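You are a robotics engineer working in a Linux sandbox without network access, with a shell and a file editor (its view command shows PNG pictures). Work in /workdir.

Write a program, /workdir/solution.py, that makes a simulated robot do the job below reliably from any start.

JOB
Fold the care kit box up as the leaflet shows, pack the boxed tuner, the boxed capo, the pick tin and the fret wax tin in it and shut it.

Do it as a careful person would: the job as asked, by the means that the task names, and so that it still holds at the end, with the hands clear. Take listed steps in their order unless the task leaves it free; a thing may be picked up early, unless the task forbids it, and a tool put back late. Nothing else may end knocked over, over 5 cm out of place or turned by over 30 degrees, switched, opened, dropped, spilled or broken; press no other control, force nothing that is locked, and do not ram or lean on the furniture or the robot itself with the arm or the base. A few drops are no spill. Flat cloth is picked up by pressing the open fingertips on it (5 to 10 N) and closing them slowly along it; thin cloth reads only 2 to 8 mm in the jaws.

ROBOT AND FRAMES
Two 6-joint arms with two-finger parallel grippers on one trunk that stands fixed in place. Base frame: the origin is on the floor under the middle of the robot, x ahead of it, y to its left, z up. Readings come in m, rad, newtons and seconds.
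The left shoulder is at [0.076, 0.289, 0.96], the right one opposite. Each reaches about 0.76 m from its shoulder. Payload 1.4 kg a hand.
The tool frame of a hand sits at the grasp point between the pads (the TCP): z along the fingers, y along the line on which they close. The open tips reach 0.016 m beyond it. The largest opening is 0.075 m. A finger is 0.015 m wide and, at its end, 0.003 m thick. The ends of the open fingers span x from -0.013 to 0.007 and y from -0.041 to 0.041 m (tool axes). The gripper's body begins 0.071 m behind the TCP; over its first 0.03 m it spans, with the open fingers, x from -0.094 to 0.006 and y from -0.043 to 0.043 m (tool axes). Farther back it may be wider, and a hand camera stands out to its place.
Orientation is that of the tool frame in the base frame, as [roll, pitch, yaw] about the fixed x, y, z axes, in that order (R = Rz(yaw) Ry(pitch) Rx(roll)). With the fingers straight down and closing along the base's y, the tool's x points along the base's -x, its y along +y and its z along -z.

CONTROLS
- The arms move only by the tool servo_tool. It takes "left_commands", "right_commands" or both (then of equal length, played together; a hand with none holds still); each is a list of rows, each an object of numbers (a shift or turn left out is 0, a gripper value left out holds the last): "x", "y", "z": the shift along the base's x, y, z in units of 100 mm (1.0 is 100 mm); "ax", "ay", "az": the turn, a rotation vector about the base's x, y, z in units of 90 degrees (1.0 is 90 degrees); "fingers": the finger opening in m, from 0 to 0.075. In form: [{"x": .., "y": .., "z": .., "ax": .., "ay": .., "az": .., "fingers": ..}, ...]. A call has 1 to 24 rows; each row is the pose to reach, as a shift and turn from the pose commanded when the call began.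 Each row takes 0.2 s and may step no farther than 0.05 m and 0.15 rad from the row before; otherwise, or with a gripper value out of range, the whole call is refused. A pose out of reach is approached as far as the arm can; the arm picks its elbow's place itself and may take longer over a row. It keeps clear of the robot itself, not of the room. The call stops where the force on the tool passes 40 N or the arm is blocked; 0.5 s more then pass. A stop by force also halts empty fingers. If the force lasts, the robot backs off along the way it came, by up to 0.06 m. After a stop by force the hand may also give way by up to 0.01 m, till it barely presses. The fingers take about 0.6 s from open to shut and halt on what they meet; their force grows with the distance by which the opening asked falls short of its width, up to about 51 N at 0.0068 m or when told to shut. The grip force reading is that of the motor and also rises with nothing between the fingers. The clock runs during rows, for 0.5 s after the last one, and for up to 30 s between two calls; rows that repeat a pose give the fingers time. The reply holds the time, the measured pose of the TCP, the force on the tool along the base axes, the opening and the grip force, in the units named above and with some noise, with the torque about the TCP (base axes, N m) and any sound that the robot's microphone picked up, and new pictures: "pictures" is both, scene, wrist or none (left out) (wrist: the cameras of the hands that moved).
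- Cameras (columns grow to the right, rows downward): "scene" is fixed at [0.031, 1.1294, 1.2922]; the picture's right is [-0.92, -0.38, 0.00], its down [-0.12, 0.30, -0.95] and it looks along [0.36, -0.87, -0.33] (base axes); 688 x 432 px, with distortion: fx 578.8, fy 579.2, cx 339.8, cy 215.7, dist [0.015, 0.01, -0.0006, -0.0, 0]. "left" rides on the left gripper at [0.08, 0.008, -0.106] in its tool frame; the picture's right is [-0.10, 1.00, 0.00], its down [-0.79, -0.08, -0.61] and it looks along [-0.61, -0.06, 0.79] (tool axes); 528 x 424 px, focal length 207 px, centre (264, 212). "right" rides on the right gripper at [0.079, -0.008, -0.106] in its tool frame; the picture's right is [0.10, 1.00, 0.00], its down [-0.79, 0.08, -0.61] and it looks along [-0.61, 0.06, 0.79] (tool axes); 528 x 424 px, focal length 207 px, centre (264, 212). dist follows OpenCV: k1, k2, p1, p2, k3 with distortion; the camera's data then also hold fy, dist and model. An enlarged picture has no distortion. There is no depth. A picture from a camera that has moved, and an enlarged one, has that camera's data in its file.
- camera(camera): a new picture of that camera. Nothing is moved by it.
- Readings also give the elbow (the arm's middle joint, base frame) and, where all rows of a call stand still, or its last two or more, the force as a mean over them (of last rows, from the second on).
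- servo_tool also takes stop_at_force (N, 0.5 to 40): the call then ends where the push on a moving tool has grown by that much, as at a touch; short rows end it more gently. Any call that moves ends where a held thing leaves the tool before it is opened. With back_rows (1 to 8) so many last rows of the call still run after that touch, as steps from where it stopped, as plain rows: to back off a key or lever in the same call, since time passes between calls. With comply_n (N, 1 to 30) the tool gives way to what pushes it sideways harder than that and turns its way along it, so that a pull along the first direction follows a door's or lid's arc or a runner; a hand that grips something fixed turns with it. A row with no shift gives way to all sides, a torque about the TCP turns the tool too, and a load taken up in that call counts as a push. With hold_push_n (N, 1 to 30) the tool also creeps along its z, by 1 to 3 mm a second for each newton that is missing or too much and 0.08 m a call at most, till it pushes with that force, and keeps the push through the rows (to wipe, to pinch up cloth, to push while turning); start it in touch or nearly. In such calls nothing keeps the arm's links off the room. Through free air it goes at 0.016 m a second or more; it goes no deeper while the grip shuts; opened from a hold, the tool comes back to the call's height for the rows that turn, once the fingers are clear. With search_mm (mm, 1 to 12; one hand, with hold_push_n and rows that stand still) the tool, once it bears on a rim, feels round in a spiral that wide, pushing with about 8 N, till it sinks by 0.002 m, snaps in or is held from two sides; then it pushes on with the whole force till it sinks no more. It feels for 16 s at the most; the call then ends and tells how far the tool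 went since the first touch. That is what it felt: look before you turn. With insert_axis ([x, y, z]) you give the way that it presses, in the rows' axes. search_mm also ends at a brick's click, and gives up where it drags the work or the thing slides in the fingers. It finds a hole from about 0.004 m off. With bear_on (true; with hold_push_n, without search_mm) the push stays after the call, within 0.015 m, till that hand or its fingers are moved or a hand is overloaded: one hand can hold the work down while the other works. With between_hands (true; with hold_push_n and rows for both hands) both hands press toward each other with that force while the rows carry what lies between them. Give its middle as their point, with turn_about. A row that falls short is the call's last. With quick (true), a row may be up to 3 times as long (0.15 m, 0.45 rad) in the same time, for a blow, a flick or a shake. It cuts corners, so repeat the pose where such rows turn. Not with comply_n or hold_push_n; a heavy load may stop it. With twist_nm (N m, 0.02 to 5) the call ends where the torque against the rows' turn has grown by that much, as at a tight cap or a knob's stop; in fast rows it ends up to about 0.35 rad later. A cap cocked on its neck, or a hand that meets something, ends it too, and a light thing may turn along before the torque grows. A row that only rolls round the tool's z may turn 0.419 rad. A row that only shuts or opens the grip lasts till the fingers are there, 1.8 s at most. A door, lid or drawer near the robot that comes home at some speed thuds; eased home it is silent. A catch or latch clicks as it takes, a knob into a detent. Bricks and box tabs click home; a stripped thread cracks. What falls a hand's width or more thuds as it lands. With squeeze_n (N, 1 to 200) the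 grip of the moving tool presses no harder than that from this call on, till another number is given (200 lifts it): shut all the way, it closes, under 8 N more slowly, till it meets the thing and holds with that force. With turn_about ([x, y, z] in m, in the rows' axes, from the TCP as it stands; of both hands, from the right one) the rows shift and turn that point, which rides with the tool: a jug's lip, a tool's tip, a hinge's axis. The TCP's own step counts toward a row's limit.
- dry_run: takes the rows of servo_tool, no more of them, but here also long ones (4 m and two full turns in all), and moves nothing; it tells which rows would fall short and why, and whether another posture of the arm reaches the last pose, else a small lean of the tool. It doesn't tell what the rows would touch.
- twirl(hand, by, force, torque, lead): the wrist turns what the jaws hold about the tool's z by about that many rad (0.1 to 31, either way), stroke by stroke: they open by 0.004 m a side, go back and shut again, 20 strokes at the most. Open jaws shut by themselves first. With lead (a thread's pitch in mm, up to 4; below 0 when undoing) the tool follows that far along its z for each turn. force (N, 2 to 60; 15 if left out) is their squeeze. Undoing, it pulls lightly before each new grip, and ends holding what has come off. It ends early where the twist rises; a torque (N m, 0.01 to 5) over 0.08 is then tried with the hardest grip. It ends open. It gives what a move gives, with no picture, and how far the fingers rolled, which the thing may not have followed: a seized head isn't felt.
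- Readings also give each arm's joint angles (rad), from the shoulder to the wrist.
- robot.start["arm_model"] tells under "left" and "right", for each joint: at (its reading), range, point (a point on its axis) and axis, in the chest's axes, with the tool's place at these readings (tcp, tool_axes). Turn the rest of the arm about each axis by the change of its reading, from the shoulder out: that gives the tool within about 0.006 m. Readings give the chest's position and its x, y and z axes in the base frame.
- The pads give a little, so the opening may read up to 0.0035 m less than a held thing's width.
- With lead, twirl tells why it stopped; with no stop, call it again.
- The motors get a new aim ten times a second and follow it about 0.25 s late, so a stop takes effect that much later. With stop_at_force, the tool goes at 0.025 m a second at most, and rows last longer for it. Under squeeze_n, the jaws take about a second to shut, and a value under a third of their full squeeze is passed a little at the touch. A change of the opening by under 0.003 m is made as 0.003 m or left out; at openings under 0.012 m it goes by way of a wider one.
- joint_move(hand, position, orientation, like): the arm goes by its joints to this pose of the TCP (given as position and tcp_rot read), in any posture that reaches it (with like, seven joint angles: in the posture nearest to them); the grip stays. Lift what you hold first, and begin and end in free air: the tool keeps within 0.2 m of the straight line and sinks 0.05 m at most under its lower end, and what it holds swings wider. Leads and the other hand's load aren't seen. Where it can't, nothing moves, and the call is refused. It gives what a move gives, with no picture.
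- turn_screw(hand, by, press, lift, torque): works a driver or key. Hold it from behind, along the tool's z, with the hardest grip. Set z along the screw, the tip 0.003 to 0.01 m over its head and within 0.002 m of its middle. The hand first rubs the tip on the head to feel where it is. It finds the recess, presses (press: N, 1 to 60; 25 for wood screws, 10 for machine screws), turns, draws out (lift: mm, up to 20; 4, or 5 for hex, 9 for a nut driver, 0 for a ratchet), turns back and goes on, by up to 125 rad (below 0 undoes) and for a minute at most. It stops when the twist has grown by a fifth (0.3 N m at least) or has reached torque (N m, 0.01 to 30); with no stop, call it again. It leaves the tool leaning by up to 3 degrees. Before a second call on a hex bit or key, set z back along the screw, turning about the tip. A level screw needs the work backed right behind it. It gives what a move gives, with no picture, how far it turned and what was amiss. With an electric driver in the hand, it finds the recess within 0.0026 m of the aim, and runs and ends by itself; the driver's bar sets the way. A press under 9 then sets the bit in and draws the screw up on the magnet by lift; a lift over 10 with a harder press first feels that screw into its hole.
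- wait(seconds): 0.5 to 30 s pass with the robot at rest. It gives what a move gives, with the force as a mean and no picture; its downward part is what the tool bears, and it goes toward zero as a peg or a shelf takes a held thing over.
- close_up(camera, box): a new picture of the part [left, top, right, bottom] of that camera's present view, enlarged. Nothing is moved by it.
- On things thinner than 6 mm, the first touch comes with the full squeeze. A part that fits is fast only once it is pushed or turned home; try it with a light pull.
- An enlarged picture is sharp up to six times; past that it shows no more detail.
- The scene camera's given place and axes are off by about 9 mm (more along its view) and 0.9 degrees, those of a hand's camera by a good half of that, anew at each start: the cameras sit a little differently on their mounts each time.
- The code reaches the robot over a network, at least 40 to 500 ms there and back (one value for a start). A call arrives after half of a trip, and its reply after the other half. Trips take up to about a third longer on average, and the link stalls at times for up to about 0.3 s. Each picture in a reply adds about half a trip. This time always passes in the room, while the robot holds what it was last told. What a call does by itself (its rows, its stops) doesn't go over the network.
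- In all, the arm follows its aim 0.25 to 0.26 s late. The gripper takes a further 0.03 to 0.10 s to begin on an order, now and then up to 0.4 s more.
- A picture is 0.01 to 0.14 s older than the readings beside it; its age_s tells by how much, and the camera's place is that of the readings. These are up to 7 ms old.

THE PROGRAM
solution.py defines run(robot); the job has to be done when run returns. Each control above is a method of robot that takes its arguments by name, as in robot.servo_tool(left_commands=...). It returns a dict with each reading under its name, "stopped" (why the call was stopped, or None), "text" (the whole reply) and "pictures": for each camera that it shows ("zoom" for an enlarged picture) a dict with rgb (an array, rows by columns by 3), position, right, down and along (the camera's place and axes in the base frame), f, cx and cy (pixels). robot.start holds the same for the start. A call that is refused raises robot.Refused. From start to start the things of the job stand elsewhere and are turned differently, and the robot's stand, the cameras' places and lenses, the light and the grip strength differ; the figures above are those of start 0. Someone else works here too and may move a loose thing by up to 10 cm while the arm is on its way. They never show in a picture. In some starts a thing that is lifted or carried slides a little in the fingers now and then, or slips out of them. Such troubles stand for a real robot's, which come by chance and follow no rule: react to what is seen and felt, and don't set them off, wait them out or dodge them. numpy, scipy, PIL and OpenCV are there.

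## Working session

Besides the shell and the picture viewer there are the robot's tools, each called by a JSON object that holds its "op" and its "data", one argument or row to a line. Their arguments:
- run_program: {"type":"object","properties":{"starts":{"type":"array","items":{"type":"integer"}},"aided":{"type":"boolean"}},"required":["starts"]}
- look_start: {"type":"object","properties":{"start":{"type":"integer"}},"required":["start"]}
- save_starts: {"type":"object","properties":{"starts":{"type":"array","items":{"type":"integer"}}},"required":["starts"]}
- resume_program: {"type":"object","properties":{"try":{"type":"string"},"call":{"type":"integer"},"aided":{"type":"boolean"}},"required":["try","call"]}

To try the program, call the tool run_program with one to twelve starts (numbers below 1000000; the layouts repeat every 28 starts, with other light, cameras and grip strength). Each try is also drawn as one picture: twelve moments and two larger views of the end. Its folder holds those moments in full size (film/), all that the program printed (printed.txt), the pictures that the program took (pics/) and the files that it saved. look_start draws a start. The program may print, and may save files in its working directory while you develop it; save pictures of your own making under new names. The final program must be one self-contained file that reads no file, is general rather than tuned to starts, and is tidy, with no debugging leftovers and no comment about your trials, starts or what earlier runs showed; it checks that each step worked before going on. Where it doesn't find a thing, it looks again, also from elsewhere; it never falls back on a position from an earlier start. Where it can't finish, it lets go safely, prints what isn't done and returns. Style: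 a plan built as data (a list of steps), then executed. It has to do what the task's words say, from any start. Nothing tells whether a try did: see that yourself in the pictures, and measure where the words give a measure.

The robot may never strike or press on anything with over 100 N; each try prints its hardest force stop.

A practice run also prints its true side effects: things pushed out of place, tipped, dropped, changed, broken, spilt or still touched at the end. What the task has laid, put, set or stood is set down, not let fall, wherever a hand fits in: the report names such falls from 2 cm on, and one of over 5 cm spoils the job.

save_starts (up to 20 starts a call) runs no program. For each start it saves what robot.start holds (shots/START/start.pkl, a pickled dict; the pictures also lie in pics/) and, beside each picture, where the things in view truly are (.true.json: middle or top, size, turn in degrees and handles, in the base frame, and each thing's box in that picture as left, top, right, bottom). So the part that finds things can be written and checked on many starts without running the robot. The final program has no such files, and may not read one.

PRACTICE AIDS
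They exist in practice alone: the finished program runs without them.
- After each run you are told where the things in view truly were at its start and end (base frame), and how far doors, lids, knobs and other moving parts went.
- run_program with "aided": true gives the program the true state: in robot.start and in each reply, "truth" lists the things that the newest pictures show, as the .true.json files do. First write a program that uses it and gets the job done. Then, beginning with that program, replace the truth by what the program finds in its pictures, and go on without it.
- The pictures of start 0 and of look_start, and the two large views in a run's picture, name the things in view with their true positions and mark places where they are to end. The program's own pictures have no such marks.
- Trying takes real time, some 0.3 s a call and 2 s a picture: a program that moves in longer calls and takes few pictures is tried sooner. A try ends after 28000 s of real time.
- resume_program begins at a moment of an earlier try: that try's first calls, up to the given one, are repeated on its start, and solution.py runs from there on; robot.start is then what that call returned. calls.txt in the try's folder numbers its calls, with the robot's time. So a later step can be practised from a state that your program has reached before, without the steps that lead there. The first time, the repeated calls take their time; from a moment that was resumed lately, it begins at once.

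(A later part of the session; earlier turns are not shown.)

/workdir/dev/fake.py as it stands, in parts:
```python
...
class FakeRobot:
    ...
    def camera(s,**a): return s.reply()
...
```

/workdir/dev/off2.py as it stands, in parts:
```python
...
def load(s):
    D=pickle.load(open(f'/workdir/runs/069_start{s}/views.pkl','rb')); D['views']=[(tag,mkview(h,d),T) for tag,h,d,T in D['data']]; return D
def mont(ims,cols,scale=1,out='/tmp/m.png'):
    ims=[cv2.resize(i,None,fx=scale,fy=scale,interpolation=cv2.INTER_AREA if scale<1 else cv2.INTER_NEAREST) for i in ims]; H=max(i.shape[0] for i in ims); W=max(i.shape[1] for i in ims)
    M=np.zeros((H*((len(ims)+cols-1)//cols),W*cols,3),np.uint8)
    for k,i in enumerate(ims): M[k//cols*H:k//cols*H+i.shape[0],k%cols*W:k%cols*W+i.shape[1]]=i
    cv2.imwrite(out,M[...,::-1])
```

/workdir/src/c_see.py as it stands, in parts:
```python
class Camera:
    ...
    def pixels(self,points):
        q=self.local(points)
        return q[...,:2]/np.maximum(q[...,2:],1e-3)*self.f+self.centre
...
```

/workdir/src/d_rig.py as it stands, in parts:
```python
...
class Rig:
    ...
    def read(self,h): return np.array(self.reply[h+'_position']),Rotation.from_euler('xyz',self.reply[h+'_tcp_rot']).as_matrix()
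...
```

```bash
cd /workdir && cat dev/f_fold.py
```

```text
def cos(a): return np.cos(np.radians(a))
def sin(a): return np.sin(np.radians(a))
class Swing:
    """The plane in which a flap turns, so many mm along its crease."""
    def __init__(self,frames,name,along):
        panel=PANELS[name]; R,t=frames[panel.parent]
        self.origin=t+R@(panel.crease+np.abs(panel.axis)*along/1000); self.out,self.up,self.axis=R@panel.outward,R[:,2],R@panel.axis
    def ray(self,angle): return self.out*cos(angle)+self.up*sin(angle)
    def way(self,angle): return self.ray(angle+90)
    def back(self,angle,radius): return self.origin+self.ray(angle)*radius-self.way(angle)*HALF
def jaws_along(direction,finger):
    """Fingers down, with this finger on the side to which the direction points."""
    y=unit(direction*[1,1,0])*finger
    return np.array([np.cross(y,-Z),y,-Z]).T
EAR=0.002
class Contact:
    """A spot on the card that a fingertip pushes one way with some force, and the card's shape at that moment."""
    def __init__(self,point,way,push,frames): self.point,self.way,self.push,self.frames=point,way,push,frames
    def leading(self,R,opening,finger,up=0.0):
        """The spot of the finger, so far above its end, that goes first; finger 0 stands for the closed pair."""
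        u=np.tanh(5*self.way@R); back,thick=0.011+0.77*up,0.003+0.21*up
        y=finger*(opening+thick)/2+u[1]*thick*(1-abs(finger)/2)
        return vec((0.005-back)/2+u[0]*(0.005+back)/2,y,TIP-up)
    def goal(self,R,opening,finger):
        at=self.leading(R,opening,finger)
        return Goal(self.point-R@at,R,opening,self.way*self.push,at)
    def usable(self,h,name,R,opening,finger):
        """Whether the fingertip, and nothing else of the arm, would touch the card."""
        if (self.leading(R,opening,finger)-self.leading(R,opening,finger,0.03))@(self.way@R)<-0.0015: return False
        balls,margin=arm_balls(h,self.goal(R,opening,finger)); n=len(FINGER)
        idle=np.delete(balls,np.arange(n*(finger<0),n*(1+(finger<=0))),0)
        return margin>0.12 and platform_gap(balls)>0.028 and card_gap(balls,self.frames,[name])>0.003 and card_gap(idle,{name:self.frames[name]})>0.005
def search_axes(h,usable,stages):
    """The hand's axes at each stage of a stroke, with the least leaning and turning, and their cost."""
    grid=corners(np.arange(-135,136,22.5),(-30,-20,-10,0,10,20),SIDE[h]*vec(-10,0,10,20,30,40))
    axes=np.array([hand_axes(*g) for g in grid]); lean=np.hypot(grid[:,1],grid[:,2])/2/stages
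    turns=np.degrees(np.arccos(np.clip((np.einsum('aij,bij->ab',axes,axes)-1)/2,-1,1)))
    queue=sorted((cost,(i,)) for i,cost in enumerate(lean)); seen=set()
    while queue:
        cost,route=heapq.heappop(queue); k,i=len(route)-1,route[-1]
        if (k,i) in seen: continue
        seen.add((k,i))
        if not usable(k,axes[i]): continue
        if k==stages-1: return cost,axes[list(route)]
        for j in np.flatnonzero(turns[i]<33):
            if (k+1,j) not in seen: heapq.heappush(queue,(cost+lean[j]+turns[i,j]**2/400,route+(j,)))
    return None
def backed(goal,distance): return goal.but(p=goal.p-goal.R[:,2]*distance,force=(0,0,0))
def joint_path(h,a,b):
    """Goals from a to b along which the joints turn evenly."""
    qa,qb=inverse(h,a.p,a.R)[0],inverse(h,b.p,b.R)[0]; n=int(np.abs(qb-qa).max()/0.35)+1
    return [Goal(*chain(h,qa+(qb-qa)*(i+1)/n)[:2],b.opening) for i in range(n)]
class Folder(Dbg):
    def park(self,*hands):
        for h in hands:
            if self.rig.goal[h].gap(self.park_goal(h))[0]>0.01: self.travel(h,self.park_goal(h))
    def frames(self,**angles): return panel_frames(self.R,self.t,{**self.angles,**angles})
    def holds(self,h,spots,avoid):
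        """Ways for a hand to press on one of the spots, the best first; avoid lists the card's shapes meanwhile."""
        s=SIDE[h]; out=[]
        for rank,(name,x,y) in enumerate(spots):
            R,t=self.frames()[name]; point=t+R@vec(x/1000,y/1000,HALF*np.sign(R[2,2]))
            for yaw in(-90,-45,0,45,90):
                for lean_x in(-20,0,15):
                    for lean_y in(0,15,30,42):
                        goal=tip_goal(point,self.axes(-s*yaw,lean_x,s*lean_y),force=-Z*24); balls,margin=arm_balls(h,goal)
                        room=min(margin-0.12,platform_gap(balls)-0.028)
                        if room>0:
                            room=min(card_gap(balls[balls[:,2]>point[2]+0.008],f) for f in avoid)
                            if room>0.004: out.append((rank*4+np.hypot(lean_x,lean_y)/3-min(room,0.012)*1000,goal,balls))
        return sorted(out,key=lambda c:c[0])
    def pair(self,works,spots,avoid):
        """The best of the ways to work (cost, hand, goals), with a hold for the other hand that keeps clear of it."""
        holds={}; best=None
        for cost,h,goals,extra in sorted(works,key=lambda w:w[0]):
            if best and cost>best[0]+12: break
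            arms=[arm_balls(h,g) for g in goals]
            if min(min(m-0.12,platform_gap(b)-0.028) for b,m in arms)<0: continue
            if h not in holds: holds[h]=self.holds(OTHER[h],spots,avoid)
            swept=np.concatenate([b for b,_ in arms])
            for price,hold,balls in holds[h]:
                if ball_gap(swept,balls)>0.033:
                    if best is None or cost+price<best[0]: best=(cost+price,h,hold,extra)
                    break
        if best is None: raise Trouble('no way for the two hands to reach')
        return best[1:]
    def travel(self,h,goal,look=False):
        """Takes a hand up, across and down to the goal."""
        rig=self.rig; here=rig.goal[h]; high=0.835
        def lifted(g): return g.but(p=vec(*g.p[:2],max(g.p[2],high)),force=(0,0,0))
        rig.move(**{h:[lifted(here)]+joint_path(h,lifted(here),lifted(goal))+[goal]},step=0.04,look=look)
    def press(self,h,hold,wanted=27):
        """Sets a fingertip on the card and bears down till the readings tell the wanted force."""
        rig=self.rig; self.travel(h,hold.but(force=(0,0,0)).shifted(Z*0.008)); push=11
        for _ in range(3):
            rig.move(**{h:hold.but(force=-Z*push)},step=0.008); lack=wanted-np.linalg.norm(rig.reply[h+'_contact_force'])
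            if lack<4: break
            push+=lack*0.6
    def alone(self,works):
        """The best of the ways to work (cost, hand, goals) that one hand can reach."""
        for cost,h,goals,extra in sorted(works,key=lambda w:w[0]):
            if all(min(m-0.12,platform_gap(b)-0.028)>0 for b,m in(arm_balls(h,g) for g in goals)): return h,extra
        raise Trouble('out of reach')
    def stances(self,name,alongs):
        """Hands, swings, outer fingers and hand axes for working on a flap, with their costs."""
        for rank,(h,along) in enumerate(alongs):
            s=Swing(self.frames(),name,along)
            for finger in(1,-1):
                for lean in(0,12,-12,22,-22,32,-32):
                    R=turn(s.out,lean)@jaws_along(s.out,finger)
                    yield rank*2+abs(lean)+self.rig.goal[h].gap(Goal(s.origin,R,0))[1]*3,h,s,finger,R
    def pry(self,name,width,inner,alongs,top):
        """Starts a flat flap: one finger bears on the card, the other grips the flap's edge, and the hand rocks."""
        rig=self.rig; rest=self.angles.get(name,0); span=inner+width*cos(rest); wide=min(OPEN,span+0.007)
        def stand(s,R,finger,tilt,opening,press,above=0,creep=0):
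            return tip_goal(s.origin-s.out*(inner-creep)+Z*(HALF+above),turn(s.axis,tilt)@R,opening,-finger,-Z*press)
        works=[(cost,h,[stand(s,R,f,-2.5,wide,0,above=0.06),stand(s,R,f,-2.5,wide,0),stand(s,R,f,top,span,0)],(s,R,f)) for cost,h,s,f,R in self.stances(name,alongs)]
        works=[w for w in works if card_gap(np.concatenate([b[b[:,2]>BOARD_Z+0.03] for b in(arm_balls(w[1],g)[0] for g in w[2])]),self.frames())>-0.009]
        h,(s,R,finger)=self.alone(works); print(name,h,finger,np.degrees(rotvec(R@DOWN)).round())
        self.park(OTHER[h])
        self.travel(h,stand(s,R,finger,-2.5,wide,0,above=0.006)); rig.settle(h)
        middle=finger_end(R,0,0)
        rig.move(**{h:stand(s,R,finger,-2.5,wide,24).but(at=middle)},step=0.008,hold=0); print(self.local(rig.tip(h,-finger)),self.local(rig.tip(h,finger)))
        rig.move(**{h:stand(s,R,finger,-2.5,span,24).but(at=middle,opening=span-0.005)},squeeze=22,hold=3); self.say('grip',h,name,-finger)
        path=[]
        for u in np.linspace(0,1,6):
            t=top*u; rise=(width*sin(rest+3)+inner*sin(t))/width; gap=inner*cos(t)+width*np.sqrt(1-rise**2)-0.005*u
            path.append(stand(s,R,finger,t,gap,24,creep=0.005*u).but(opening=gap-0.005))
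        rig.move(**{h:path},hold=0,look=True); self.say(f'tilt {gap:.3f}',h,name,-finger)
        rig.move(**{h:[stand(s,R,finger,top,OPEN,20,creep=0.005)]*2+[stand(s,R,finger,top,OPEN,0,0.003,0.005),stand(s,R,finger,0,OPEN,0,0.06)]},look=True); self.cheat(); print(self.track(h),self.t); self.say('up',h,name)
    def fold_over(self,name,width,crease,alongs,spots,top,dwell=8):
        """Pushes a started flap over its crease while the other hand holds the card down."""
        rig=self.rig; rest=self.angles[name]
        def route(s,R,finger):
            R=turn(s.axis,-7)@R
            def on_edge(a):
                force=s.way(a)*(0.017*crease*(a-rest/2)/width+0.3)-s.ray(a)*np.interp(a,(30,55),(5,0))
                return tip_goal(s.back(a,width)-Z*min(0.012,width*sin(rest)-0.002),R,0.06,finger,force)
            def on_face(a):
                r=width-0.011
                return tip_goal(s.back(a,r),R,0.06,finger,s.way(a)*(0.013*crease*a/r))
            beside=on_edge(rest).but(force=(0,0,0)).shifted(s.out*0.007)
            return [beside.shifted(Z*0.035),beside]+[on_edge(a) for a in np.linspace(rest,85,8)]+[on_face(a) for a in np.linspace(95,top,6)]
        works=[(cost,h,[r[0].shifted(Z*0.03),r[1],r[9],r[-1]],(r,f)) for cost,h,s,f,R in self.stances(name,alongs) for r in[route(s,R,f)]]
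        h,hold,(path,finger)=self.pair(works,spots,[self.frames(**{name:a}) for a in(rest,90,top)])
        print(name,h,finger,'hold',self.local(hold.p),np.degrees(rotvec(hold.R@DOWN)).round())
        self.travel(h,path[0]); self.press(OTHER[h],hold)
        rig.move(**{h:path[1:7]},step=0.008,hold=0,look=True); self.say('mid',h,name,finger)
        rig.move(**{h:path[7:]},step=0.012,hold=0,look=True); self.say('top',h,name,finger)
        rig.robot.wait(seconds=dwell)
        rig.move(**{h:path[:-7:-1]+[path[-7].but(force=(0,0,0)).shifted(Z*0.04)]},look=True); self.say('free',h,name,finger)
        self.cheat(); print(self.track(h),self.t)
        self.park(OTHER[h])
    def slide(self,t,yaw):
        """Slides the flat blank to a new place under a fingertip of each hand."""
        rig=self.rig; R=turn(Z,yaw); paths={}
        for h,spot in(('left',vec(-0.01,0.06,HALF)),('right',vec(-0.01,-0.18,HALF))):
            a,b=self.t+self.R@spot,t+R@spot; pull=unit(b-a)*min(4.5,np.linalg.norm(b-a)*400)
            works=[(np.hypot(x,y),h,[tip_goal(p,axes) for p in(a+Z*0.08,a,b)],axes) for x in(0,-15,-30) for y in(0,15,30) for axes in[hand_axes(0,x,SIDE[h]*y)]]
            axes=self.alone(works)[1]
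            paths[h]=[tip_goal(a+Z*0.007,axes),tip_goal(a,axes,force=-Z*11),tip_goal(a,axes,force=pull-Z*11),tip_goal(b,axes,force=pull-Z*11),tip_goal(b,axes,force=-Z*9),tip_goal(b+Z*0.004,axes),tip_goal(b+Z*0.09,axes,OPEN)]
            self.travel(h,paths[h][0])
        rig.move(**{h:p[1:-1] for h,p in paths.items()},step=0.01,hold=0); rig.move(**{h:p[-1] for h,p in paths.items()},look=True)
        self.R,self.t=R,t
        for h in SIDE: print(self.track(h,shift=0.015,reaches=(25,16,10,6,3,3)),self.t)
        self.say('slid')
    def sweeps(self,name,contacts,hands):
        """Ways for a fingertip to push a panel through the contacts, as works for pair or alone."""
        works=[]
        for price,h in hands:
            for opening,finger in((0,0),(0.034,1),(0.034,-1)):
                found=search_axes(h,lambda k,R:contacts[k].usable(h,name,R,opening,finger),len(contacts))
                if found:
                    goals=[c.goal(R,opening,finger) for c,R in zip(contacts,found[1])]
                    works.append((price+found[0],h,[goals[0].shifted(Z*0.06),*goals],(found[1],opening,finger)))
        return works
    def fold_ear(self,name,top,dwell=8):
        """Sweeps an ear round with a fingertip while the other hand holds the card down."""
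        rig=self.rig; rest=self.angles.get(name,0); sx,sy=np.sign(PANELS[name].outline[0,:2]); radius=0.042
        def contact(a,off=0.0):
            frames=self.frames(**{name:a,name[0]:np.interp(a,(60,130),(88,78))}); s=Swing(frames,name,sx*104)
            return Contact(s.back(a,radius)-s.way(a)*off,s.way(a),0 if off else EAR*(a-rest)*0.5/radius+0.5,frames)
        keys=np.linspace(rest,top,6)
        works=self.sweeps(name,[contact(a) for a in keys],[((SIDE[h]!=sy)*10,h) for h in SIDE])
        spots=[('L',-20,-170),('L',-20,-240)] if sy>0 else [('W',-20,112),('I',-20,155),('L',-20,-250),('LF',-20,-290)]
        h,hold,(axes,*how)=self.pair(works,spots,[self.frames(**{name:a}) for a in(rest,90,top)])
        print(name,h,how,[np.degrees(rotvec(R@DOWN)).round().astype(int).tolist() for R in axes],'hold',self.local(hold.p),np.degrees(rotvec(hold.R@DOWN)).round())
        between=Slerp(keys,Rotation.from_matrix(axes))
        def goal(a,off=0.0): return contact(a,off).goal(between(a).as_matrix(),*how)
        path=[goal(a) for a in np.linspace(rest,top,16)]; back=[goal(a,0.006) for a in np.linspace(top,top*0.5,5)]
        beside=contact(rest,0.012+0.046*cos(self.angles[name[0]])).goal(axes[0],0.06*abs(how[1]),how[1])
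        self.park(h); self.press(OTHER[h],hold); self.travel(h,beside.shifted(Z*0.05))
        rig.move(**{h:[beside,goal(rest,0.012)]+path},step=0.012,hold=0,look=True); self.say('top',h,f'{name} {name[0]}',how[1])
        rig.robot.wait(seconds=dwell)
        rig.move(**{h:back+[back[-1].shifted(Z*0.07)]},look=True); self.say('free',h,f'{name} {name[0]}')
        self.cheat(); print(self.track(h),self.t)
        self.park(OTHER[h],h)
    def set_upright(self,name):
        """Closes the jaws over a side wall, which stands it up straight."""
        rig=self.rig
        def stand(s,R,opening,out=0.0): return tip_goal(s.origin+s.out*out+Z*0.012,turn(s.axis,3)@R,opening)
        works=[(cost,h,[stand(s,R,0.05).shifted(Z*0.06),stand(s,R,0.05)],(s,R)) for cost,h,s,f,R in self.stances(name,[('left',15),('right',-15)])]
        works=[w for w in works if card_gap(arm_balls(w[1],w[2][1])[0],self.frames(),[name])>0.003]
        h,(s,R)=self.alone(works); self.park(OTHER[h]); self.travel(h,stand(s,R,0.05,0.01).shifted(Z*0.05))
        rig.move(**{h:stand(s,R,0.05,0.01)},step=0.02,hold=0); rig.move(**{h:[stand(s,R,0.03)]+[stand(s,R,0.004)]*2},hold=3,look=True); self.say('pinch',h,name)
        rig.robot.wait(seconds=8)
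        rig.move(**{h:[stand(s,R,0.04)]*3+[stand(s,R,0.04).shifted(Z*0.08)]},look=True); self.say('free',h,name); self.cheat(); print(self.track(h),self.t)
    def roll_front(self):
        """Rolls the front wall up and over the ears with one finger; the other then presses its tabs home."""
        rig=self.rig; h='left'; wide=0.065
        def on_inner(wall,top,inner,push,lean,yaw=0,opening=0.0):
            s=Swing(self.frames(W=wall,T=top,I=inner),'I',-20); slope=wall+top+inner
            point=s.back(inner,0.0454)-s.ray(inner+max(0,72-slope))*0.012; point[2]=max(point[2],BOARD_Z+0.003)
            R=turn(Z,yaw)@self.axes(0,0,lean); at=vec(0.005,-opening/2-0.003*(slope<190),TIP)
            return Goal(point-R@at,R,opening,s.way(inner+max(0,55-slope))*push,at)
        def on_top(y,z,yaw,out,down):
            R=turn(Z,yaw)@self.axes(0,0,-28); at=vec(-0.003,wide/2,TIP)
            return Goal(self.at(37,y,z)-R@at,R,wide,self.R[:,1]*out-Z*down,at)
        curl=[on_inner(0,0,0,0,40).shifted(self.R[:,1]*d) for d in(0.012,-0.008)]+[on_inner(*k) for k in((0,12,12,5,36),(0,18,18,4,28),(2,22,30,4,22),(4,23,44,4,20))]
        rise=[on_inner(*k) for k in((6,23,58,4,20),(22,23,56,4,19),(40,22,54,3,15),(58,22,52,3,10),(72,22,55,3,6),(74,23,68,4,3),(76,23,84,5,0))]
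        tuck=[on_inner(*k) for k in((78,23,86,5,-10,-25),(79,23,88,5,-18,-45,0.02),(80,23,92,5,-24,-52,0.042),(82,23,98,5,-28,-55,wide),(86,22,112,5,-28,-56,wide),(88,22,120,5,-28,-60,wide))]
        press=[on_top(*k) for k in((77,56,-61,3.7,4),(77,54,-62,3.7,7),(77,54,-65,3,12),(76,54,-70,2,16),(74,53,-75,1,18),(72,52,-80,0,20),(71,50,-84,0,20),(70,49,-88,0,20))]
        hold=self.pair([(0,h,[curl[0].shifted(Z*0.05),curl[0],rise[0],*rise[4:]],0)],[('base',x,y) for y in(-20,-35,-50) for x in(0,20,-20)],[self.frames()])[1]
        later=self.pair([(0,h,[*tuck,press[-1]],0)],[('L',-20,-170),('L',-20,-240)],[self.frames()])[1]
        def go(goals,**how):
            for g in goals:
                ok=rig.follow(**{h:g},**how); self.audit(h,vec(0.005,g.opening/2,TIP),vec(0.005,-g.opening/2,TIP)); p,R=rig.pose(h); self.say(f'roll {self.local(g.p+g.R@g.at)}{self.local(p+R@g.at)} A{self.local(p+R@vec(0.005,-rig.opening(h)/2,TIP))}',h,'W T I F N FF NF',1)
                if not ok: break
        if self.stage not in('risen','landed'):
            self.travel(h,curl[0].shifted(Z*0.05)); self.press(OTHER[h],hold)
            rig.move(**{h:curl},step=0.01,hold=0); go(rise); self.mark('risen')
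        if self.stage!='landed':
            rig.move(**{OTHER[h]:backed(hold,0.09)}); self.press(OTHER[h],later,15); go(tuck); self.mark('landed')
        go(press,limit=36,loose=Z)
        rig.robot.wait(seconds=3)
        back=[g.but(force=(0,0,0)).shifted(Z*0.004) for g in tuck[:2:-1]]
        rig.move(**{h:back+[back[-1].shifted(Z*0.07)]},step=0.008,look=True); self.say('free',h,'W T I F N FF NF',-1)
        self.cheat(); print(self.track(h),self.t)
        self.park(OTHER[h],h)
    def start_back(self,top=55):
        """Pinches a wing lightly and lifts the lid by it, which breaks the back wall's crease."""
        rig=self.rig; h='right'
        def pinch(name,finger,lean,back,opening=0.0):
            R,t=self.frames(B=back)[name]; outward=PANELS[name].outward; point=t+R@(outward*0.11+vec(0,-0.232,0))
            across=R[:,2]*finger*outward[0]; fingers=turn(self.R[:,0],-lean-back*0.55)@-Z; fingers=unit(fingers-across*(fingers@across))
            return Goal(point-fingers*0.004,np.array([np.cross(across,fingers),across,fingers]).T,opening)
        works=[(abs(lean+10)+(name=='FW')*3,h,[pinch(name,f,lean,0,0.03).shifted(Z*0.05),pinch(name,f,lean,0,0.03),pinch(name,f,lean,top,0.03)],(name,f,lean)) for name in('NW','FW') for f in(1,-1) for lean in(-10,-20,0)]
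        works=[w for w in works if all(card_gap(arm_balls(h,g)[0],self.frames(B=a),[w[3][0]])>0.003 for g,a in zip(w[2][1:],(0,top)))]
        h,hold,how=self.pair(works,[('base',0,-10),('base',0,20)],[self.frames()]); print(how,'hold',self.local(hold.p),np.degrees(rotvec(hold.R@DOWN)).round())
        self.travel(h,backed(pinch(*how,0,0.03),0.04)); self.press(OTHER[h],hold,15)
        rig.move(**{h:pinch(*how,0,0.03)},step=0.02); rig.move(**{h:pinch(*how,0)},squeeze=8,hold=6)
        rig.move(**{h:[pinch(*how,a) for a in np.linspace(0,top,8)]},step=0.02,look=True); self.say('lifted',h,'B L NW FW LF')
        rig.robot.wait(seconds=8)
        rig.move(**{h:[pinch(*how,a) for a in np.linspace(top,top*0.45,4)]},step=0.02)
        free=pinch(*how,top*0.45,0.03); rig.move(**{h:[free]*4+[backed(free,0.06)]},squeeze=200,look=True); self.say('free',h,'B L NW FW LF'); self.cheat()
    def behind_lid(self,back,lid,push,lean_x=0,radius=0.143):
        """The goal at which the right hand's closed fingers push the lid's outer face."""
        slope=back+lid; s=Swing(self.frames(B=back,L=lid),'L',0); lean=np.interp(slope,(25,60,90,120,150),(42,32,22,22,22))
        point=s.back(lid,radius)-s.ray(lid+max(0,100-lean-slope))*0.016; R=self.axes(0,lean_x,-lean); at=vec(-0.003,0.003*(slope<170),TIP)
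        return Goal(point-R@at,R,0.0,s.way(lid)*push,at)
    def raise_back(self):
        rig=self.rig; h='right'; back,lid=self.angles['B'],self.angles['L']
        path=[self.behind_lid(a,lid+8,1.5) for a in np.linspace(back,90,8)]; start=self.behind_lid(back-8,lid,0)
        self.travel(h,backed(start,0.045).shifted(Z*0.05)); rig.move(**{h:[backed(start,0.045),start]+path},step=0.02,look=True); self.say('up',h,'B L')
        rig.follow(**{h:path[-1]}); rig.robot.camera(camera=h); self.say('up',h,'B L FB NB')
        rig.robot.wait(seconds=8)
        away=[self.behind_lid(a,lid,0) for a in np.linspace(90,45,5)]
        rig.move(**{h:away+[backed(away[-1],0.06)]},step=0.02,look=True); self.say('free',h,'B L NW FW LF'); self.cheat(); self.park(h,OTHER[h])
    def shut(self):
        rig=self.rig; back,lid,rest=(self.angles[n] for n in('B','L','LF')); ahead=self.R[:,1]
        def stop(s,height,push=0.0,gap=0.0):
            R=self.axes(0,0,38*s); at=vec(-0.003,-s*0.003,TIP)
            return Goal(self.at(0,s*(78+gap),height)-R@at,R,0.0,-s*ahead*push,at)
        def astride(lid,lean,opening,down,push=0.0):
            s=Swing(self.frames(B=90),'L',0); R=self.axes(0,0,lean); at=vec(-0.003,-opening/2,TIP)
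            return Goal(s.back(lid,0.121)-R@at,R,opening,-Z*down-ahead*push,at)
        def cage(lid,flap):
            frames=self.frames(B=90,L=lid); d=Swing(frames,'L',0).back(lid,0.121)-Swing(frames,'LF',0).back(flap,0.024); span=np.linalg.norm(d)
            return astride(lid,np.degrees(np.arcsin(d[2]/span)),span,1.5,max(0,flap-rest)*0.1)
        if self.stage not in('caged','in'):
            self.travel('left',stop(1,60,gap=25),look=True); print(self.track('left',['B','L','LF']),self.t)
            rig.move(left=[stop(1,22,gap=15),stop(1,22,gap=2)],step=0.02)
            start=self.behind_lid(back-8,lid,0)
            first=[self.behind_lid(a,lid+4,1.5) for a in np.linspace(back,70,3)]+[self.behind_lid(*k,radius=r) for *k,r in((80,12,2,0.12),(90,15,2,0.11),(90,30,2,0.1),(90,45,2,0.09),(90,58,2,0.085),(90,66,2,0.085))]
            self.travel('right',backed(start,0.045).shifted(Z*0.05)); rig.move(right=[backed(start,0.045),start]+first,step=0.015)
            rig.follow(left=stop(1,22,1,gap=2),right=self.behind_lid(90,69,2,radius=0.085)); self.scene(); self.say('half','right','B L NW FW LF'); self.say('   ','left')
            self.angles.update(B=87,L=71)
            above=astride(69,20,0.065,0).shifted(Z*0.02+ahead*0.005)
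            rig.move(left=[backed(stop(1,22,gap=15),0.05),above.shifted(ahead*0.05)],step=0.02,look=True); self.say('beside','left','B L NW FW LF',-1); print(self.track('left',['B','L','LF']),self.t,[round(self.angles[n]) for n in('B','L','LF')])
            rig.move(left=[above,astride(68,20,0.065,1)],step=0.01); self.say('landed','left','B L NW FW LF',-1)
            rig.move(right=[backed(rig.goal['right'],0.04),stop(-1,90,gap=30),stop(-1,38,gap=20),stop(-1,38,gap=3)],step=0.02); rig.follow(right=stop(-1,38,1)); rig.robot.camera(camera='left'); self.say('propped','right','B L NW FW LF')
            self.mark('caged')
        for lid,flap in((67,65),(66,80),(66,95),(66,108),(72,108),(78,104))*(self.stage!='in'):
            g=cage(lid,flap)
            rig.follow(left=g,right=stop(-1,38,-g.force@ahead)); rig.robot.camera(camera='left'); self.say(f'flap {lid} {flap}','left','B L NW FW LF',1); self.say('   ','right')
        self.mark('in')
        for lid,lean in((81,25),(85,8),(89,-8),(92,-10)):
            rig.follow(left=astride(lid,lean,0.03,3),right=stop(-1,38,1)); rig.robot.camera(camera='left'); self.say('shut','left','B L NW FW LF',-1)
        rig.robot.wait(seconds=10); self.mark('down')
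        rig.move(right=[stop(-1,38,gap=20),stop(-1,100,gap=30)],step=0.02)
        g=rig.goal['left'].but(force=(0,0,0))
        for z in(0.008,0.04,0.1): rig.move(left=g.shifted(Z*z),step=0.01,look=True); self.say('free','left','B L NW FW LF',-1)
        rig.robot.wait(seconds=30); rig.robot.camera(camera='left'); self.say('free','left','B L NW FW LF',-1)
```

```bash
cd /workdir && cat dev/dbg.py dev/fake.py mk dev/off2.py dev/e40.py dev/e32.py dev/e30.py dev/e29.py dev/e31.py dev/e33.py dev/e26.py dev/e28.py; cat shots/3/pics/*left*.true.json | head -c 3000
```

```text
import json,pickle,base64,sys
np.set_printoptions(precision=4,suppress=True,linewidth=200)
SHORT={'care kit box':'box','right front ear':'NF','left front ear':'FF','right back ear':'NB','left back ear':'FB','right side':'N','left side':'F','front wall':'W','wall top':'T','inner wall':'I','back wall':'B','lid':'L','lid flap':'LF','right lid wing':'NW','left lid wing':'FW'}
def truth(r): return {SHORT.get(t['name'][13:],SHORT.get(t['name'],t['name'])):t for t in r.get('truth',[])}
class Spy:
    def __init__(s,robot): s.r=robot; s.start=robot.start; s.Refused=robot.Refused; s.n=0; s.T=truth(robot.start); s.job=None
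    def __getattr__(s,k):
        def call(**a):
            r=getattr(s.r,k)(**a); s.n+=1; s.T=truth(r) or s.T
            if s.job and 'clock' in r: open('log.jsonl','a').write(json.dumps({'n':s.n,**{k:v for k,v in r.items() if k not in('pictures','text','truth')}})+'\n')
            for key in r:
                if key not in s.start and key not in('stopped','text','pictures','truth') and not any(w in key for w in('joints allow','mean force','taken','stop')): print('  >>',key,str(r[key])[:150])
            return r
        return call
class Dbg(Job):
    def __init__(s,robot):
        s.spy=Spy(robot); Job.__init__(s,s.spy); s.spy.job=s; s.stage=None
        if 'RESUME' in globals():
            d=pickle.loads(base64.b64decode(RESUME)); s.spy.n=d['n']; s.stage=d['name']; vars(s).update(d['job']); s.rig.command=d['command']; s.rig.trim=d['trim']
            for h in SIDE: s.rig.arms[h].x=d['x'][h]; s.rig.goal[h]=Goal(**d['goal'][h])
    def mark(s,name):
        d=dict(name=name,n=s.spy.n,job={k:v for k,v in vars(s).items() if k not in('spy','rig','stage')},command=s.rig.command,trim=s.rig.trim,x={h:s.rig.arms[h].x for h in SIDE},goal={h:vars(s.rig.goal[h]) for h in SIDE})
        pickle.dump(d,open(f'mark_{name}.pkl','wb'))
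    def local(s,p): return ((p-s.t)@s.R*1000-[0,0,1.5]).round(1)
    def say(s,tag,h=None,names='',finger=0):
        T=s.spy.T; o=f'{s.spy.n} {tag}:'
        if h: r=s.rig.reply; o+=f" tip{s.local(s.rig.tip(h,finger))} F{np.round(r[h+'_contact_force']).astype(int)} o{r[h+'_opening']*1000:.0f} g{r[h+'_gripper_force']:.0f}"
        o+=' '+' '.join(f"{n}={T[n]['now']:.0f}" if n in T else f'{n}=?' for n in names.split())
        if 'box' in T: b=T['box']; o+=f" box({b['centre'][0]*1000:.0f},{b['centre'][1]*1000:.0f},{b['yaw']%360-180:.0f}"+(f" tilt {b['tilt']})" if b['tilt'] else ')')
        print(o)
    def cheat(s):
        T=s.spy.T
        for n in PANELS:
            if n in T: s.angles[n]=T[n]['now']
    def keep(s,h,tag=''):
        pickle.dump(dict(h=h,tag=tag,reply={k:v for k,v in s.rig.reply.items()},command=s.rig.command,x={k:a.x for k,a in s.rig.arms.items()},R=s.R,t=s.t,angles=dict(s.angles),goal=vars(s.rig.goal[h])),open(f'keep_{s.spy.n:03d}.pkl','wb'))
    def scene(s): s.spy.camera(camera='scene')
    def note(s,view,camera):
        im=view.rgb[...,::-1].copy()
        for n,(R,t) in panel_frames(s.R,s.t,s.angles).items():
            P=(PANELS[n].points+Z*HALF*np.sign((camera.t-t)@R[:,2]))@R.T+t
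            for u in camera.pixels(P[camera.local(P)[:,2]>0.03]): cv2.circle(im,tuple(np.clip(np.round(u),-9,9999).astype(int).tolist()),0,(255,0,255),-1)
        cv2.imwrite(f'fit_{s.spy.n:03d}_{view.arm.h[0]}.png',im)
    def audit(s,h,*ats):
        """Where the picture puts these tool points in the box's axes."""
        s.rig.reply['pictures']=None; view=s.rig.view(h); old=dict(s.angles); s.cheat(); frames=panel_frames(s.R,s.t,s.angles); s.angles=old
        start=view.camera(); hidden=view.hidden(); x=np.zeros(6)
        for reach in(16,12,8,5,3,3):
            names,points,seen,normals,sought=match_outline(view,start.moved(x),frames,hidden,reach); room=placed(frames,names,points)
            x,r,_=solve(lambda y:misses(start.moved(y),room,seen,normals),x,np.r_[[0.01]*3,[0.04]*3],reach/3)
        c=start.moved(x); m=view.on_tool(); R=c.R@m.R.T; p=c.t-R@m.t
        im=view.rgb[...,::-1].copy()
        for n,(Rn,t) in frames.items():
            P=(PANELS[n].points+Z*HALF*np.sign((c.t-t)@Rn[:,2]))@Rn.T+t
            for u in c.pixels(P[c.local(P)[:,2]>0.03]): cv2.circle(im,tuple(np.clip(np.round(u),-9,9999).astype(int).tolist()),0,(255,0,255),-1)
        for a in ats: cv2.circle(im,tuple(np.round(m.pixels(a)).astype(int).tolist()),2,(0,255,0),-1)
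        cv2.imwrite(f'audit_{s.spy.n:03d}.png',im); p0,R0=s.rig.pose(h)
        print('  audit',(np.abs(r)<1.2).sum(),sought,*[f'{s.local(p+R@a)} est {s.local(p0+R0@a)}' for a in ats])
"""Kinematic stand-in for planning checks: exec this after the solution's text."""
import time,io,contextlib
class FakeRobot:
    class Refused(Exception): pass
    def __init__(s):
        s.pose={h:(vec(0.34,0.42*SIDE[h],0.95),DOWN) for h in SIDE}; s.o={h:OPEN for h in SIDE}; s.start=s.reply(); s.rows=0; s.log=[]
    def reply(s):
        r={'stopped':None,'text':'','pictures':{}}
        for h,(p,R) in s.pose.items(): r.update({h+'_position':p,h+'_tcp_rot':Rotation.from_matrix(R).as_euler('xyz'),h+'_opening':s.o[h],h+'_gripper_force':0,h+'_contact_force':[0,0,0]})
        return r
    def servo_tool(s,**a):
        start=dict(s.pose); n=max(len(a.get(h+'_commands',[])) for h in SIDE)
        for i in range(n):
            for h in SIDE:
                if h+'_commands' in a:
                    r=a[h+'_commands'][i]; p,R=start[h]
                    s.pose[h]=(p+vec(r['x'],r['y'],r['z'])/10,rot(vec(r['ax'],r['ay'],r['az'])*np.pi/2)@R); s.o[h]=r['fingers']
            s.log.append({h:Goal(*s.pose[h],s.o[h]) for h in SIDE}); s.rows+=1
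        return s.reply()
    def wait(s,**a): return s.reply()
    def camera(s,**a): return s.reply()
def fake(cls,x,y,yaw,**angles):
    globals().pop('RESUME',None)
    class F(cls):
        def track(s,*a,**k): return 1
        def cheat(s): pass
        def say(s,*a,**k): pass
        def mark(s,*a): pass
    j=F(FakeRobot()); j.R,j.t=turn(Z,yaw),vec(x,y,BOARD_Z+HALF); j.angles=angles
    return j
def worst(j):
    g=[1,1]
    for row in j.spy.r.log:
        a,b=(arm_balls(h,row[h])[0] for h in SIDE); g=[min(g[0],ball_gap(a,b)),min(g[1],platform_gap(a),platform_gap(b))]
    j.spy.r.log=[]
    return np.round(np.array(g)*1000)
Rig.follow=lambda s,limit=0,loose=0,**g:(s.move(**g),1)[1]
#!/bin/bash
# mk eN [try mark]: build solution.py; with try and mark, the program's state at that mark is put in
cd /workdir; cat src/*.py dev/dbg.py dev/f_fold.py dev/$1.py > solution.py
if [ -n "$2" ]; then python3 - $2 $3 >> solution.py <<'P'
import sys,glob,pickle,base64
f=glob.glob(f'runs/{sys.argv[1]}*/mark_{sys.argv[2]}.pkl')[0]; b=open(f,'rb').read()
sys.stderr.write(f"resume {f.split('/')[1]} call {pickle.loads(b)['n']}\n")
print('RESUME=',repr(base64.b64encode(b).decode()))
P
fi
import pickle,glob,sys,time
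exec(''.join(open(f).read() for f in sorted(glob.glob('/workdir/src/*.py'))))
np.set_printoptions(precision=4,suppress=True,linewidth=200)
def mkview(h,d):
    arm=Arm(h); arm.x=d['x']; m=d['mount']
    return View(arm,dict(rgb=d['rgb'],right=m['R'][:,0],down=m['R'][:,1],along=m['R'][:,2],position=m['t'],f=m['f'],cx=m['centre'][0]+0.5,cy=m['centre'][1]+0.5),(np.zeros(3),np.eye(3)),d['bent'],d['opening'],d['other'])
def load(s):
    D=pickle.load(open(f'/workdir/runs/069_start{s}/views.pkl','rb')); D['views']=[(tag,mkview(h,d),T) for tag,h,d,T in D['data']]; return D
def mont(ims,cols,scale=1,out='/tmp/m.png'):
    ims=[cv2.resize(i,None,fx=scale,fy=scale,interpolation=cv2.INTER_AREA if scale<1 else cv2.INTER_NEAREST) for i in ims]; H=max(i.shape[0] for i in ims); W=max(i.shape[1] for i in ims)
    M=np.zeros((H*((len(ims)+cols-1)//cols),W*cols,3),np.uint8)
    for k,i in enumerate(ims): M[k//cols*H:k//cols*H+i.shape[0],k%cols*W:k%cols*W+i.shape[1]]=i
    cv2.imwrite(out,M[...,::-1])
def run(robot):
    j=Folder(robot); rig=j.rig; j.find_blank(); j.mark('cal'); j.say('cal'); data=[]; T=dict(j.spy.T)
    def shot(h,g,tag):
        g=within_reach(h,g)
        if g is None: return
        j.travel(h,g,look=True); T.update(j.spy.T); v=rig.view(h); data.append((tag,h,dict(rgb=v.rgb,mount=vars(v.mount),bent=v.bent,opening=v.opening,other=v.other,x=v.arm.x),j.spy.T))
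    for h,s in SIDE.items():
        y=j.t[1]-0.047+s*0.3
        for x,dy,z,yaw,lx in((0.27,0,1.02,0,0),(0.45,0,1.0,0,-8),(0.38,0.02,0.98,-90,0)): shot(h,Goal((x,y+s*dy,z),hand_axes(s*yaw,lx),OPEN),'over')
        for n in (('boxed tuner','boxed capo') if s>0 else ('pick tin','fret wax tin')):
            if n not in T: print('unseen',n); continue
            p=np.array(T[n]['centre']); d=p-vec(0.06,0.3*s,0); a=np.degrees(np.arctan2(d[1],d[0])); far=np.clip((np.hypot(*d[:2])-0.45)*200,0,30)
            for yaw in(-60,50): R=turn(Z,a)@turn(Y,-far)@hand_axes(yaw); shot(h,Goal(p+R@vec(-0.0,0,-0.09),R,OPEN),n)
        j.park(h)
    pickle.dump(dict(data=data,R=j.R,t=j.t,T=T),open('views.pkl','wb'))
def run(robot):
    j=Folder(robot); rig=j.rig
    def look():
        g=Goal(j.at(-20,-150,130),j.axes(0,0,-10),OPEN); j.travel('right',g,look=True); j.cheat(); print(j.track('right'),j.t)
    if j.stage=='front':
        j.angles.update(W=90,T=80,I=100,F=89,N=89,FF=90,NF=90); look()
    for name,crease,alongs,spots,end in(('NW',0.13,[('right',-215),('left',-200)],[('L',30,-140),('L',0,-140),('B',0,-115)],154),('FW',0.13,[('right',-215),('left',-200)],[('L',-30,-140),('L',0,-140),('B',0,-115)],154),('LF',0.155,[('right',-10),('right',15)],[('L',0,-150),('L',0,-135)],104)):
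        if j.angles.get(name,0)>50: continue
        for top in(18,26,30):
            j.pry(name,0.040,0.021,alongs,top)
            if j.angles[name]>13: break
        j.fold_over(name,0.040,crease,alongs,spots,end); j.mark(name)
    j.start_back(); j.raise_back(); j.mark('back')
    j.scene(); j.say('end',None,'NW FW LF B L')
def run(robot):
    j=Folder(robot); rig=j.rig
    if j.stage=='upright':
        for top in(32,36):
            j.pry('I',0.0454,0.015,[('left',a) for a in(-22,22)],top); j.say('pried',None,'W T I')
            if j.angles['T']+j.angles['I']>10: break
        j.mark('Ip')
    j.roll_front(); j.mark('front')
    j.scene(); j.say('end',None,'F N FF NF FB NB')
def run(robot):
    j=Folder(robot); rig=j.rig; j.park('left')
    for name in('FF','NF','FB','NB'): j.fold_ear(name,135); j.mark(name)
    j.scene(); j.say('end',None,'F N FF NF FB NB')
def run(robot):
    j=Folder(robot); rig=j.rig
    j.roll_front(); j.mark('front')
    j.scene(); j.say('end',None,'W T I F N FF NF FB NB')
def run(robot):
    j=Folder(robot); rig=j.rig
    j.shut()
    j.scene(); j.say('end',None,'B L NW FW LF')
def run(robot):
    j=Folder(robot); rig=j.rig
    A=[('left',35),('right',-35)]
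    for name,spots in(('F',[('base',-55,-50),('base',-55,50),('base',-30,-55),('base',-30,55)]),('N',[('base',45,-50),('base',45,50),('base',25,-55),('base',25,55)])):
        for k in range(4):
            a=j.angles.get(name,0)
            if a>16: break
            j.pry(name,0.048,A,15 if a<4 else 25)
        j.mark(name+'p')
        j.fold_over(name,0.048,0.147,A,spots,132); j.mark(name)
    j.scene()
def run(robot):
    j=Folder(robot); rig=j.rig
    j.travel('left',tip_goal(j.at(20,40,110),j.axes(-90,0,10),OPEN),look=True); print(j.track('left'),j.t)
    for name,h,along,width,finger,lean,t0,n in (('F','left',35,.048,1,-22,-2.5,6),('N','left',35,.048,-1,0,-2.5,6),('FW','right',-205,.04,-1,0,-2.5,6),('NW','right',-205,.04,1,0,-3.5,6),('LF','right',0,.04,-1,0,-2.5,3)):
        s=Swing(j.frames(),name,along); R=turn(s.out,lean)@jaws_along(s.out,finger)
        def stand(tilt,opening,press,span=0.068,above=0):
            return tip_goal(s.origin+s.out*(width-span)+Z*(HALF+above),turn(s.axis,tilt)@R,opening,-finger,-Z*press)
        j.park(OTHER[h]); j.travel(h,stand(t0,OPEN,0,above=0.04),look=True); j.cheat(); j.track(h); s=Swing(j.frames(),name,along)
        rig.move(**{h:stand(t0,OPEN,0,above=0.006)}); rig.settle(h)
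        rig.move(**{h:stand(t0,OPEN,24)},step=0.008,hold=0); print(j.local(rig.tip(h,-finger)),j.local(rig.tip(h,finger)))
        rig.move(**{h:stand(t0,0.068,24).but(opening=0.064)},squeeze=22,hold=0); j.say('grip',h,name,-finger)
        rig.move(**{h:[stand(t,0.066-0.007*u,24,0.066-0.006*u).but(opening=0.063-0.008*u) for u,t in zip(np.linspace(0,1,n),np.linspace(1,14,n))]},hold=0,look=True); j.say('tilt',h,name,-finger)
        rig.move(**{h:rig.goal[h]},hold=12,look=True); j.say('held',h,name,-finger)
        rig.move(**{h:stand(14,OPEN,20,0.06)},hold=0,look=True); j.say('open',h,name,-finger)
        rig.move(**{h:[stand(14,OPEN,0,0.06,0.003),stand(0,OPEN,0,0.06,0.05)]},hold=0)
{"time_s": 0.0, "things": [{"name": "care kit box", "centre": [0.392, 0.229, 0.754], "size": [0.173, 0.153, 0.003], "yaw": 166.0, "tilt": 0, "foot_top_z": [0.753, 0.756], "box": [178, 133, 271, 220]}, {"name": "boxed tuner", "centre": [0.483, 0.494, 0.764], "size": [0.06, 0.042, 0.022], "yaw": -18.0, "tilt": 0, "foot_top_z": [0.753, 0.775], "box": [349, 187, 385, 219]}, {"name": "care kit box inside", "top": [0.392, 0.227, 0.756], "size": [0.146, 0.116], "yaw": 166.0}, {"name": "boxed capo", "centre": [0.207, 0.461, 0.762], "size": [0.066, 0.036, 0.018], "yaw": 57.0, "tilt": 0, "foot_top_z": [0.753, 0.771], "box": [334, 0, 400, 57]}, {"name": "pick tin", "centre": [0.43, -0.187, 0.761], "size": [0.048, 0.048, 0.017], "yaw": -108.0, "tilt": 0, "foot_top_z": [0.753, 0.77], "box": [30, 219, 62, 240]}, {"name": "fret wax tin", "centre": [0.479, -0.267, 0.762], "size": [0.044, 0.044, 0.018], "yaw": 76.0, "tilt": 0, "foot_top_z": [0.753, 0.771], "box": [17, 241, 46, 259]}, {"name": "care kit box right front ear", "centre": [0.31, 0.355, 0.754], "handles": [[0.32, 0.376, 0.754]], "moves": "turns",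 "axis": [0.97, -0.25, 0.0], "pivot": [0.302, 0.327, 0.754], "now": -0.0, "shut_open": [90.0, 0.0], "box": [270, 110, 309, 141]}, {"name": "care kit box right side", "centre": [0.285, 0.256, 0.754], "moves": "turns", "axis": [0.25, 0.97, 0.0], "pivot": [0.308, 0.25, 0.754], "now": -0.0, "shut_open": [90.0, 0.0], "box": [175, 101, 273, 140]}, {"name": "care kit box front wall", "centre": [0.417, 0.326, 0.754], "moves": "turns", "axis": [0.97, -0.25, 0.0], "pivot": [0.411, 0.303, 0.754], "now": -0.0, "shut_open": [90.0, 0.0], "box": [264, 139, 300, 221]}, {"name": "care kit box wall top", "centre": [0.424, 0.353, 0.754], "moves": "turns", "axis": [0.97, -0.25, 0.0], "pivot": [0.423, 0.35, 0.754], "now": 0.0, "shut_open": [90.0, 0.0], "box": [286, 144, 303, 220]}, {"name": "care kit box right back ear", "centre": [0.26, 0.159, 0.754], "handles": [[0.259, 0.138, 0.754]], "moves": "turns", "axis": [-0.97, 0.25, 0.0], "pivot": [0.266, 0.185, 0.754], "now": 0.0, "shut_open": [90.0, 0.0], "box": [139, 100, 180, 132]}, {"name": "care kit box inner wall", "centre": [0.43, 0.379, 0.754], "handles": [[0.434, 0.394, 0.754]], "moves": "turns", "axis": [0.97, -0.25, 0.0], "pivot": [0.424, 0.356, 0.754], "now": 0.0, "shut_open": [90.0, 0.0], "box": [289, 144, 329, 220]}, {"name": "care kit box back wall", "centre": [0.367, 0.131, 0.754], "moves": "turns", "axis": [-0.97, 0.25, 0.0], "pivot": [0.373, 0.155, 0.754], "now": -0.0, "shut_open": [90.0, 0.0], "box": [147, 131, 190, 216]}, {"name": "packing board", "centre": [0.359, 0.115, 0.746], "size": [0.78, 0.34, 0.013], "yaw": -89.0, "tilt": 0, "foot_top_z": [0.74, 0.753], "box": [0, 0, 399, 261]}, {"name": "care kit box left front ear", "centre": [0.524, 0.301, 0.754], "handles": [[0.521, 0.325, 0.754]], "moves": "turns", "axis": [0.97,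 -0.25, 0.0], "pivot": [0.518, 0.272, 0.754], "now": -0.0, "shut_open": [90.0, 0.0], "box": [
```

View /workdir/start0/pics/000_scene.png

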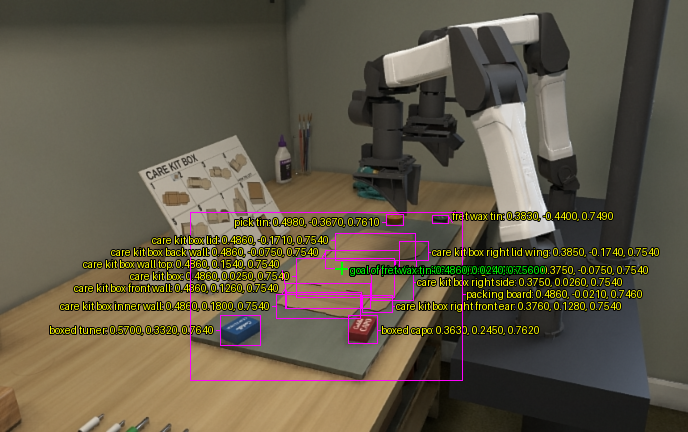

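```bash
cd /workdir && cat > /tmp/a.py <<'E'
exec(open('/workdir/dev/off2.py').read())
ims=[]
for s in (2,3,4,9,11,13):
    D=load(s)
    for tag,v,T in D['views']:
        if tag=='over' or tag not in D['T']: continue
        u=v.camera().pixels(np.array(D['T'][tag]['centre'])).astype(int); im=np.pad(v.rgb,((70,70),(70,70),(0,0)))
        ims.append(im[u[1]+10:u[1]+130,u[0]+10:u[0]+130])
    print(s,[(n,np.round(np.array(D['T'][n]['centre'])*1000).tolist(),D['T'][n]['yaw'],D['T'][n]['tilt']) for n in('boxed tuner','boxed capo','pick tin','fret wax tin','packing board') if n in D['T']])
mont(ims,8,1.3)
E
python3 /tmp/a.py
```

```text
2 [('boxed tuner', [517.0, 292.0, 764.0], -43.0, 0), ('boxed capo', [418.0, 317.0, 758.0], -43.0, 15), ('pick tin', [567.0, -355.0, 761.0], 9.0, 0), ('fret wax tin', [496.0, -499.0, 755.0], 2.0, 19), ('packing board', [435.0, -89.0, 746.0], -89.0, 0)]
3 [('boxed tuner', [483.0, 494.0, 764.0], -18.0, 0), ('boxed capo', [207.0, 461.0, 762.0], 57.0, 0), ('pick tin', [430.0, -187.0, 761.0], -108.0, 0), ('fret wax tin', [479.0, -267.0, 762.0], 76.0, 0), ('packing board', [359.0, 115.0, 746.0], -89.0, 0)]
4 [('boxed tuner', [541.0, 225.0, 764.0], 91.0, 0), ('boxed capo', [375.0, 206.0, 762.0], -156.0, 0), ('pick tin', [473.0, -445.0, 757.0], -27.0, 23), ('fret wax tin', [572.0, -450.0, 756.0], 114.0, 20), ('packing board', [509.0, -42.0, 746.0], -89.0, 0)]
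9 [('boxed tuner', [548.0, 343.0, 764.0], -25.0, 0), ('boxed capo', [345.0, 322.0, 762.0], -17.0, 0), ('pick tin', [456.0, -346.0, 756.0], 62.0, 21), ('fret wax tin', [599.0, -348.0, 757.0], 44.0, 26), ('packing board', [485.0, 59.0, 746.0], -92.0, 0)]
11 [('boxed tuner', [636.0, 457.0, 764.0], 25.0, 0), ('boxed capo', [447.0, 507.0, 760.0], 115.0, 17), ('pick tin', [529.0, -238.0, 761.0], -34.0, 0), ('fret wax tin', [607.0, -241.0, 762.0], 79.0, 0), ('packing board', [508.0, 109.0, 746.0], -89.0, 0)]
13 [('boxed tuner', [405.0, 435.0, 764.0], 144.0, 0), ('boxed capo', [292.0, 455.0, 762.0], -36.0, 0), ('pick tin', [341.0, -362.0, 748.0], -152.0, 0), ('fret wax tin', [280.0, -253.0, 762.0], 47.0, 0), ('packing board', [375.0, 70.0, 746.0], -90.0, 0)]
```

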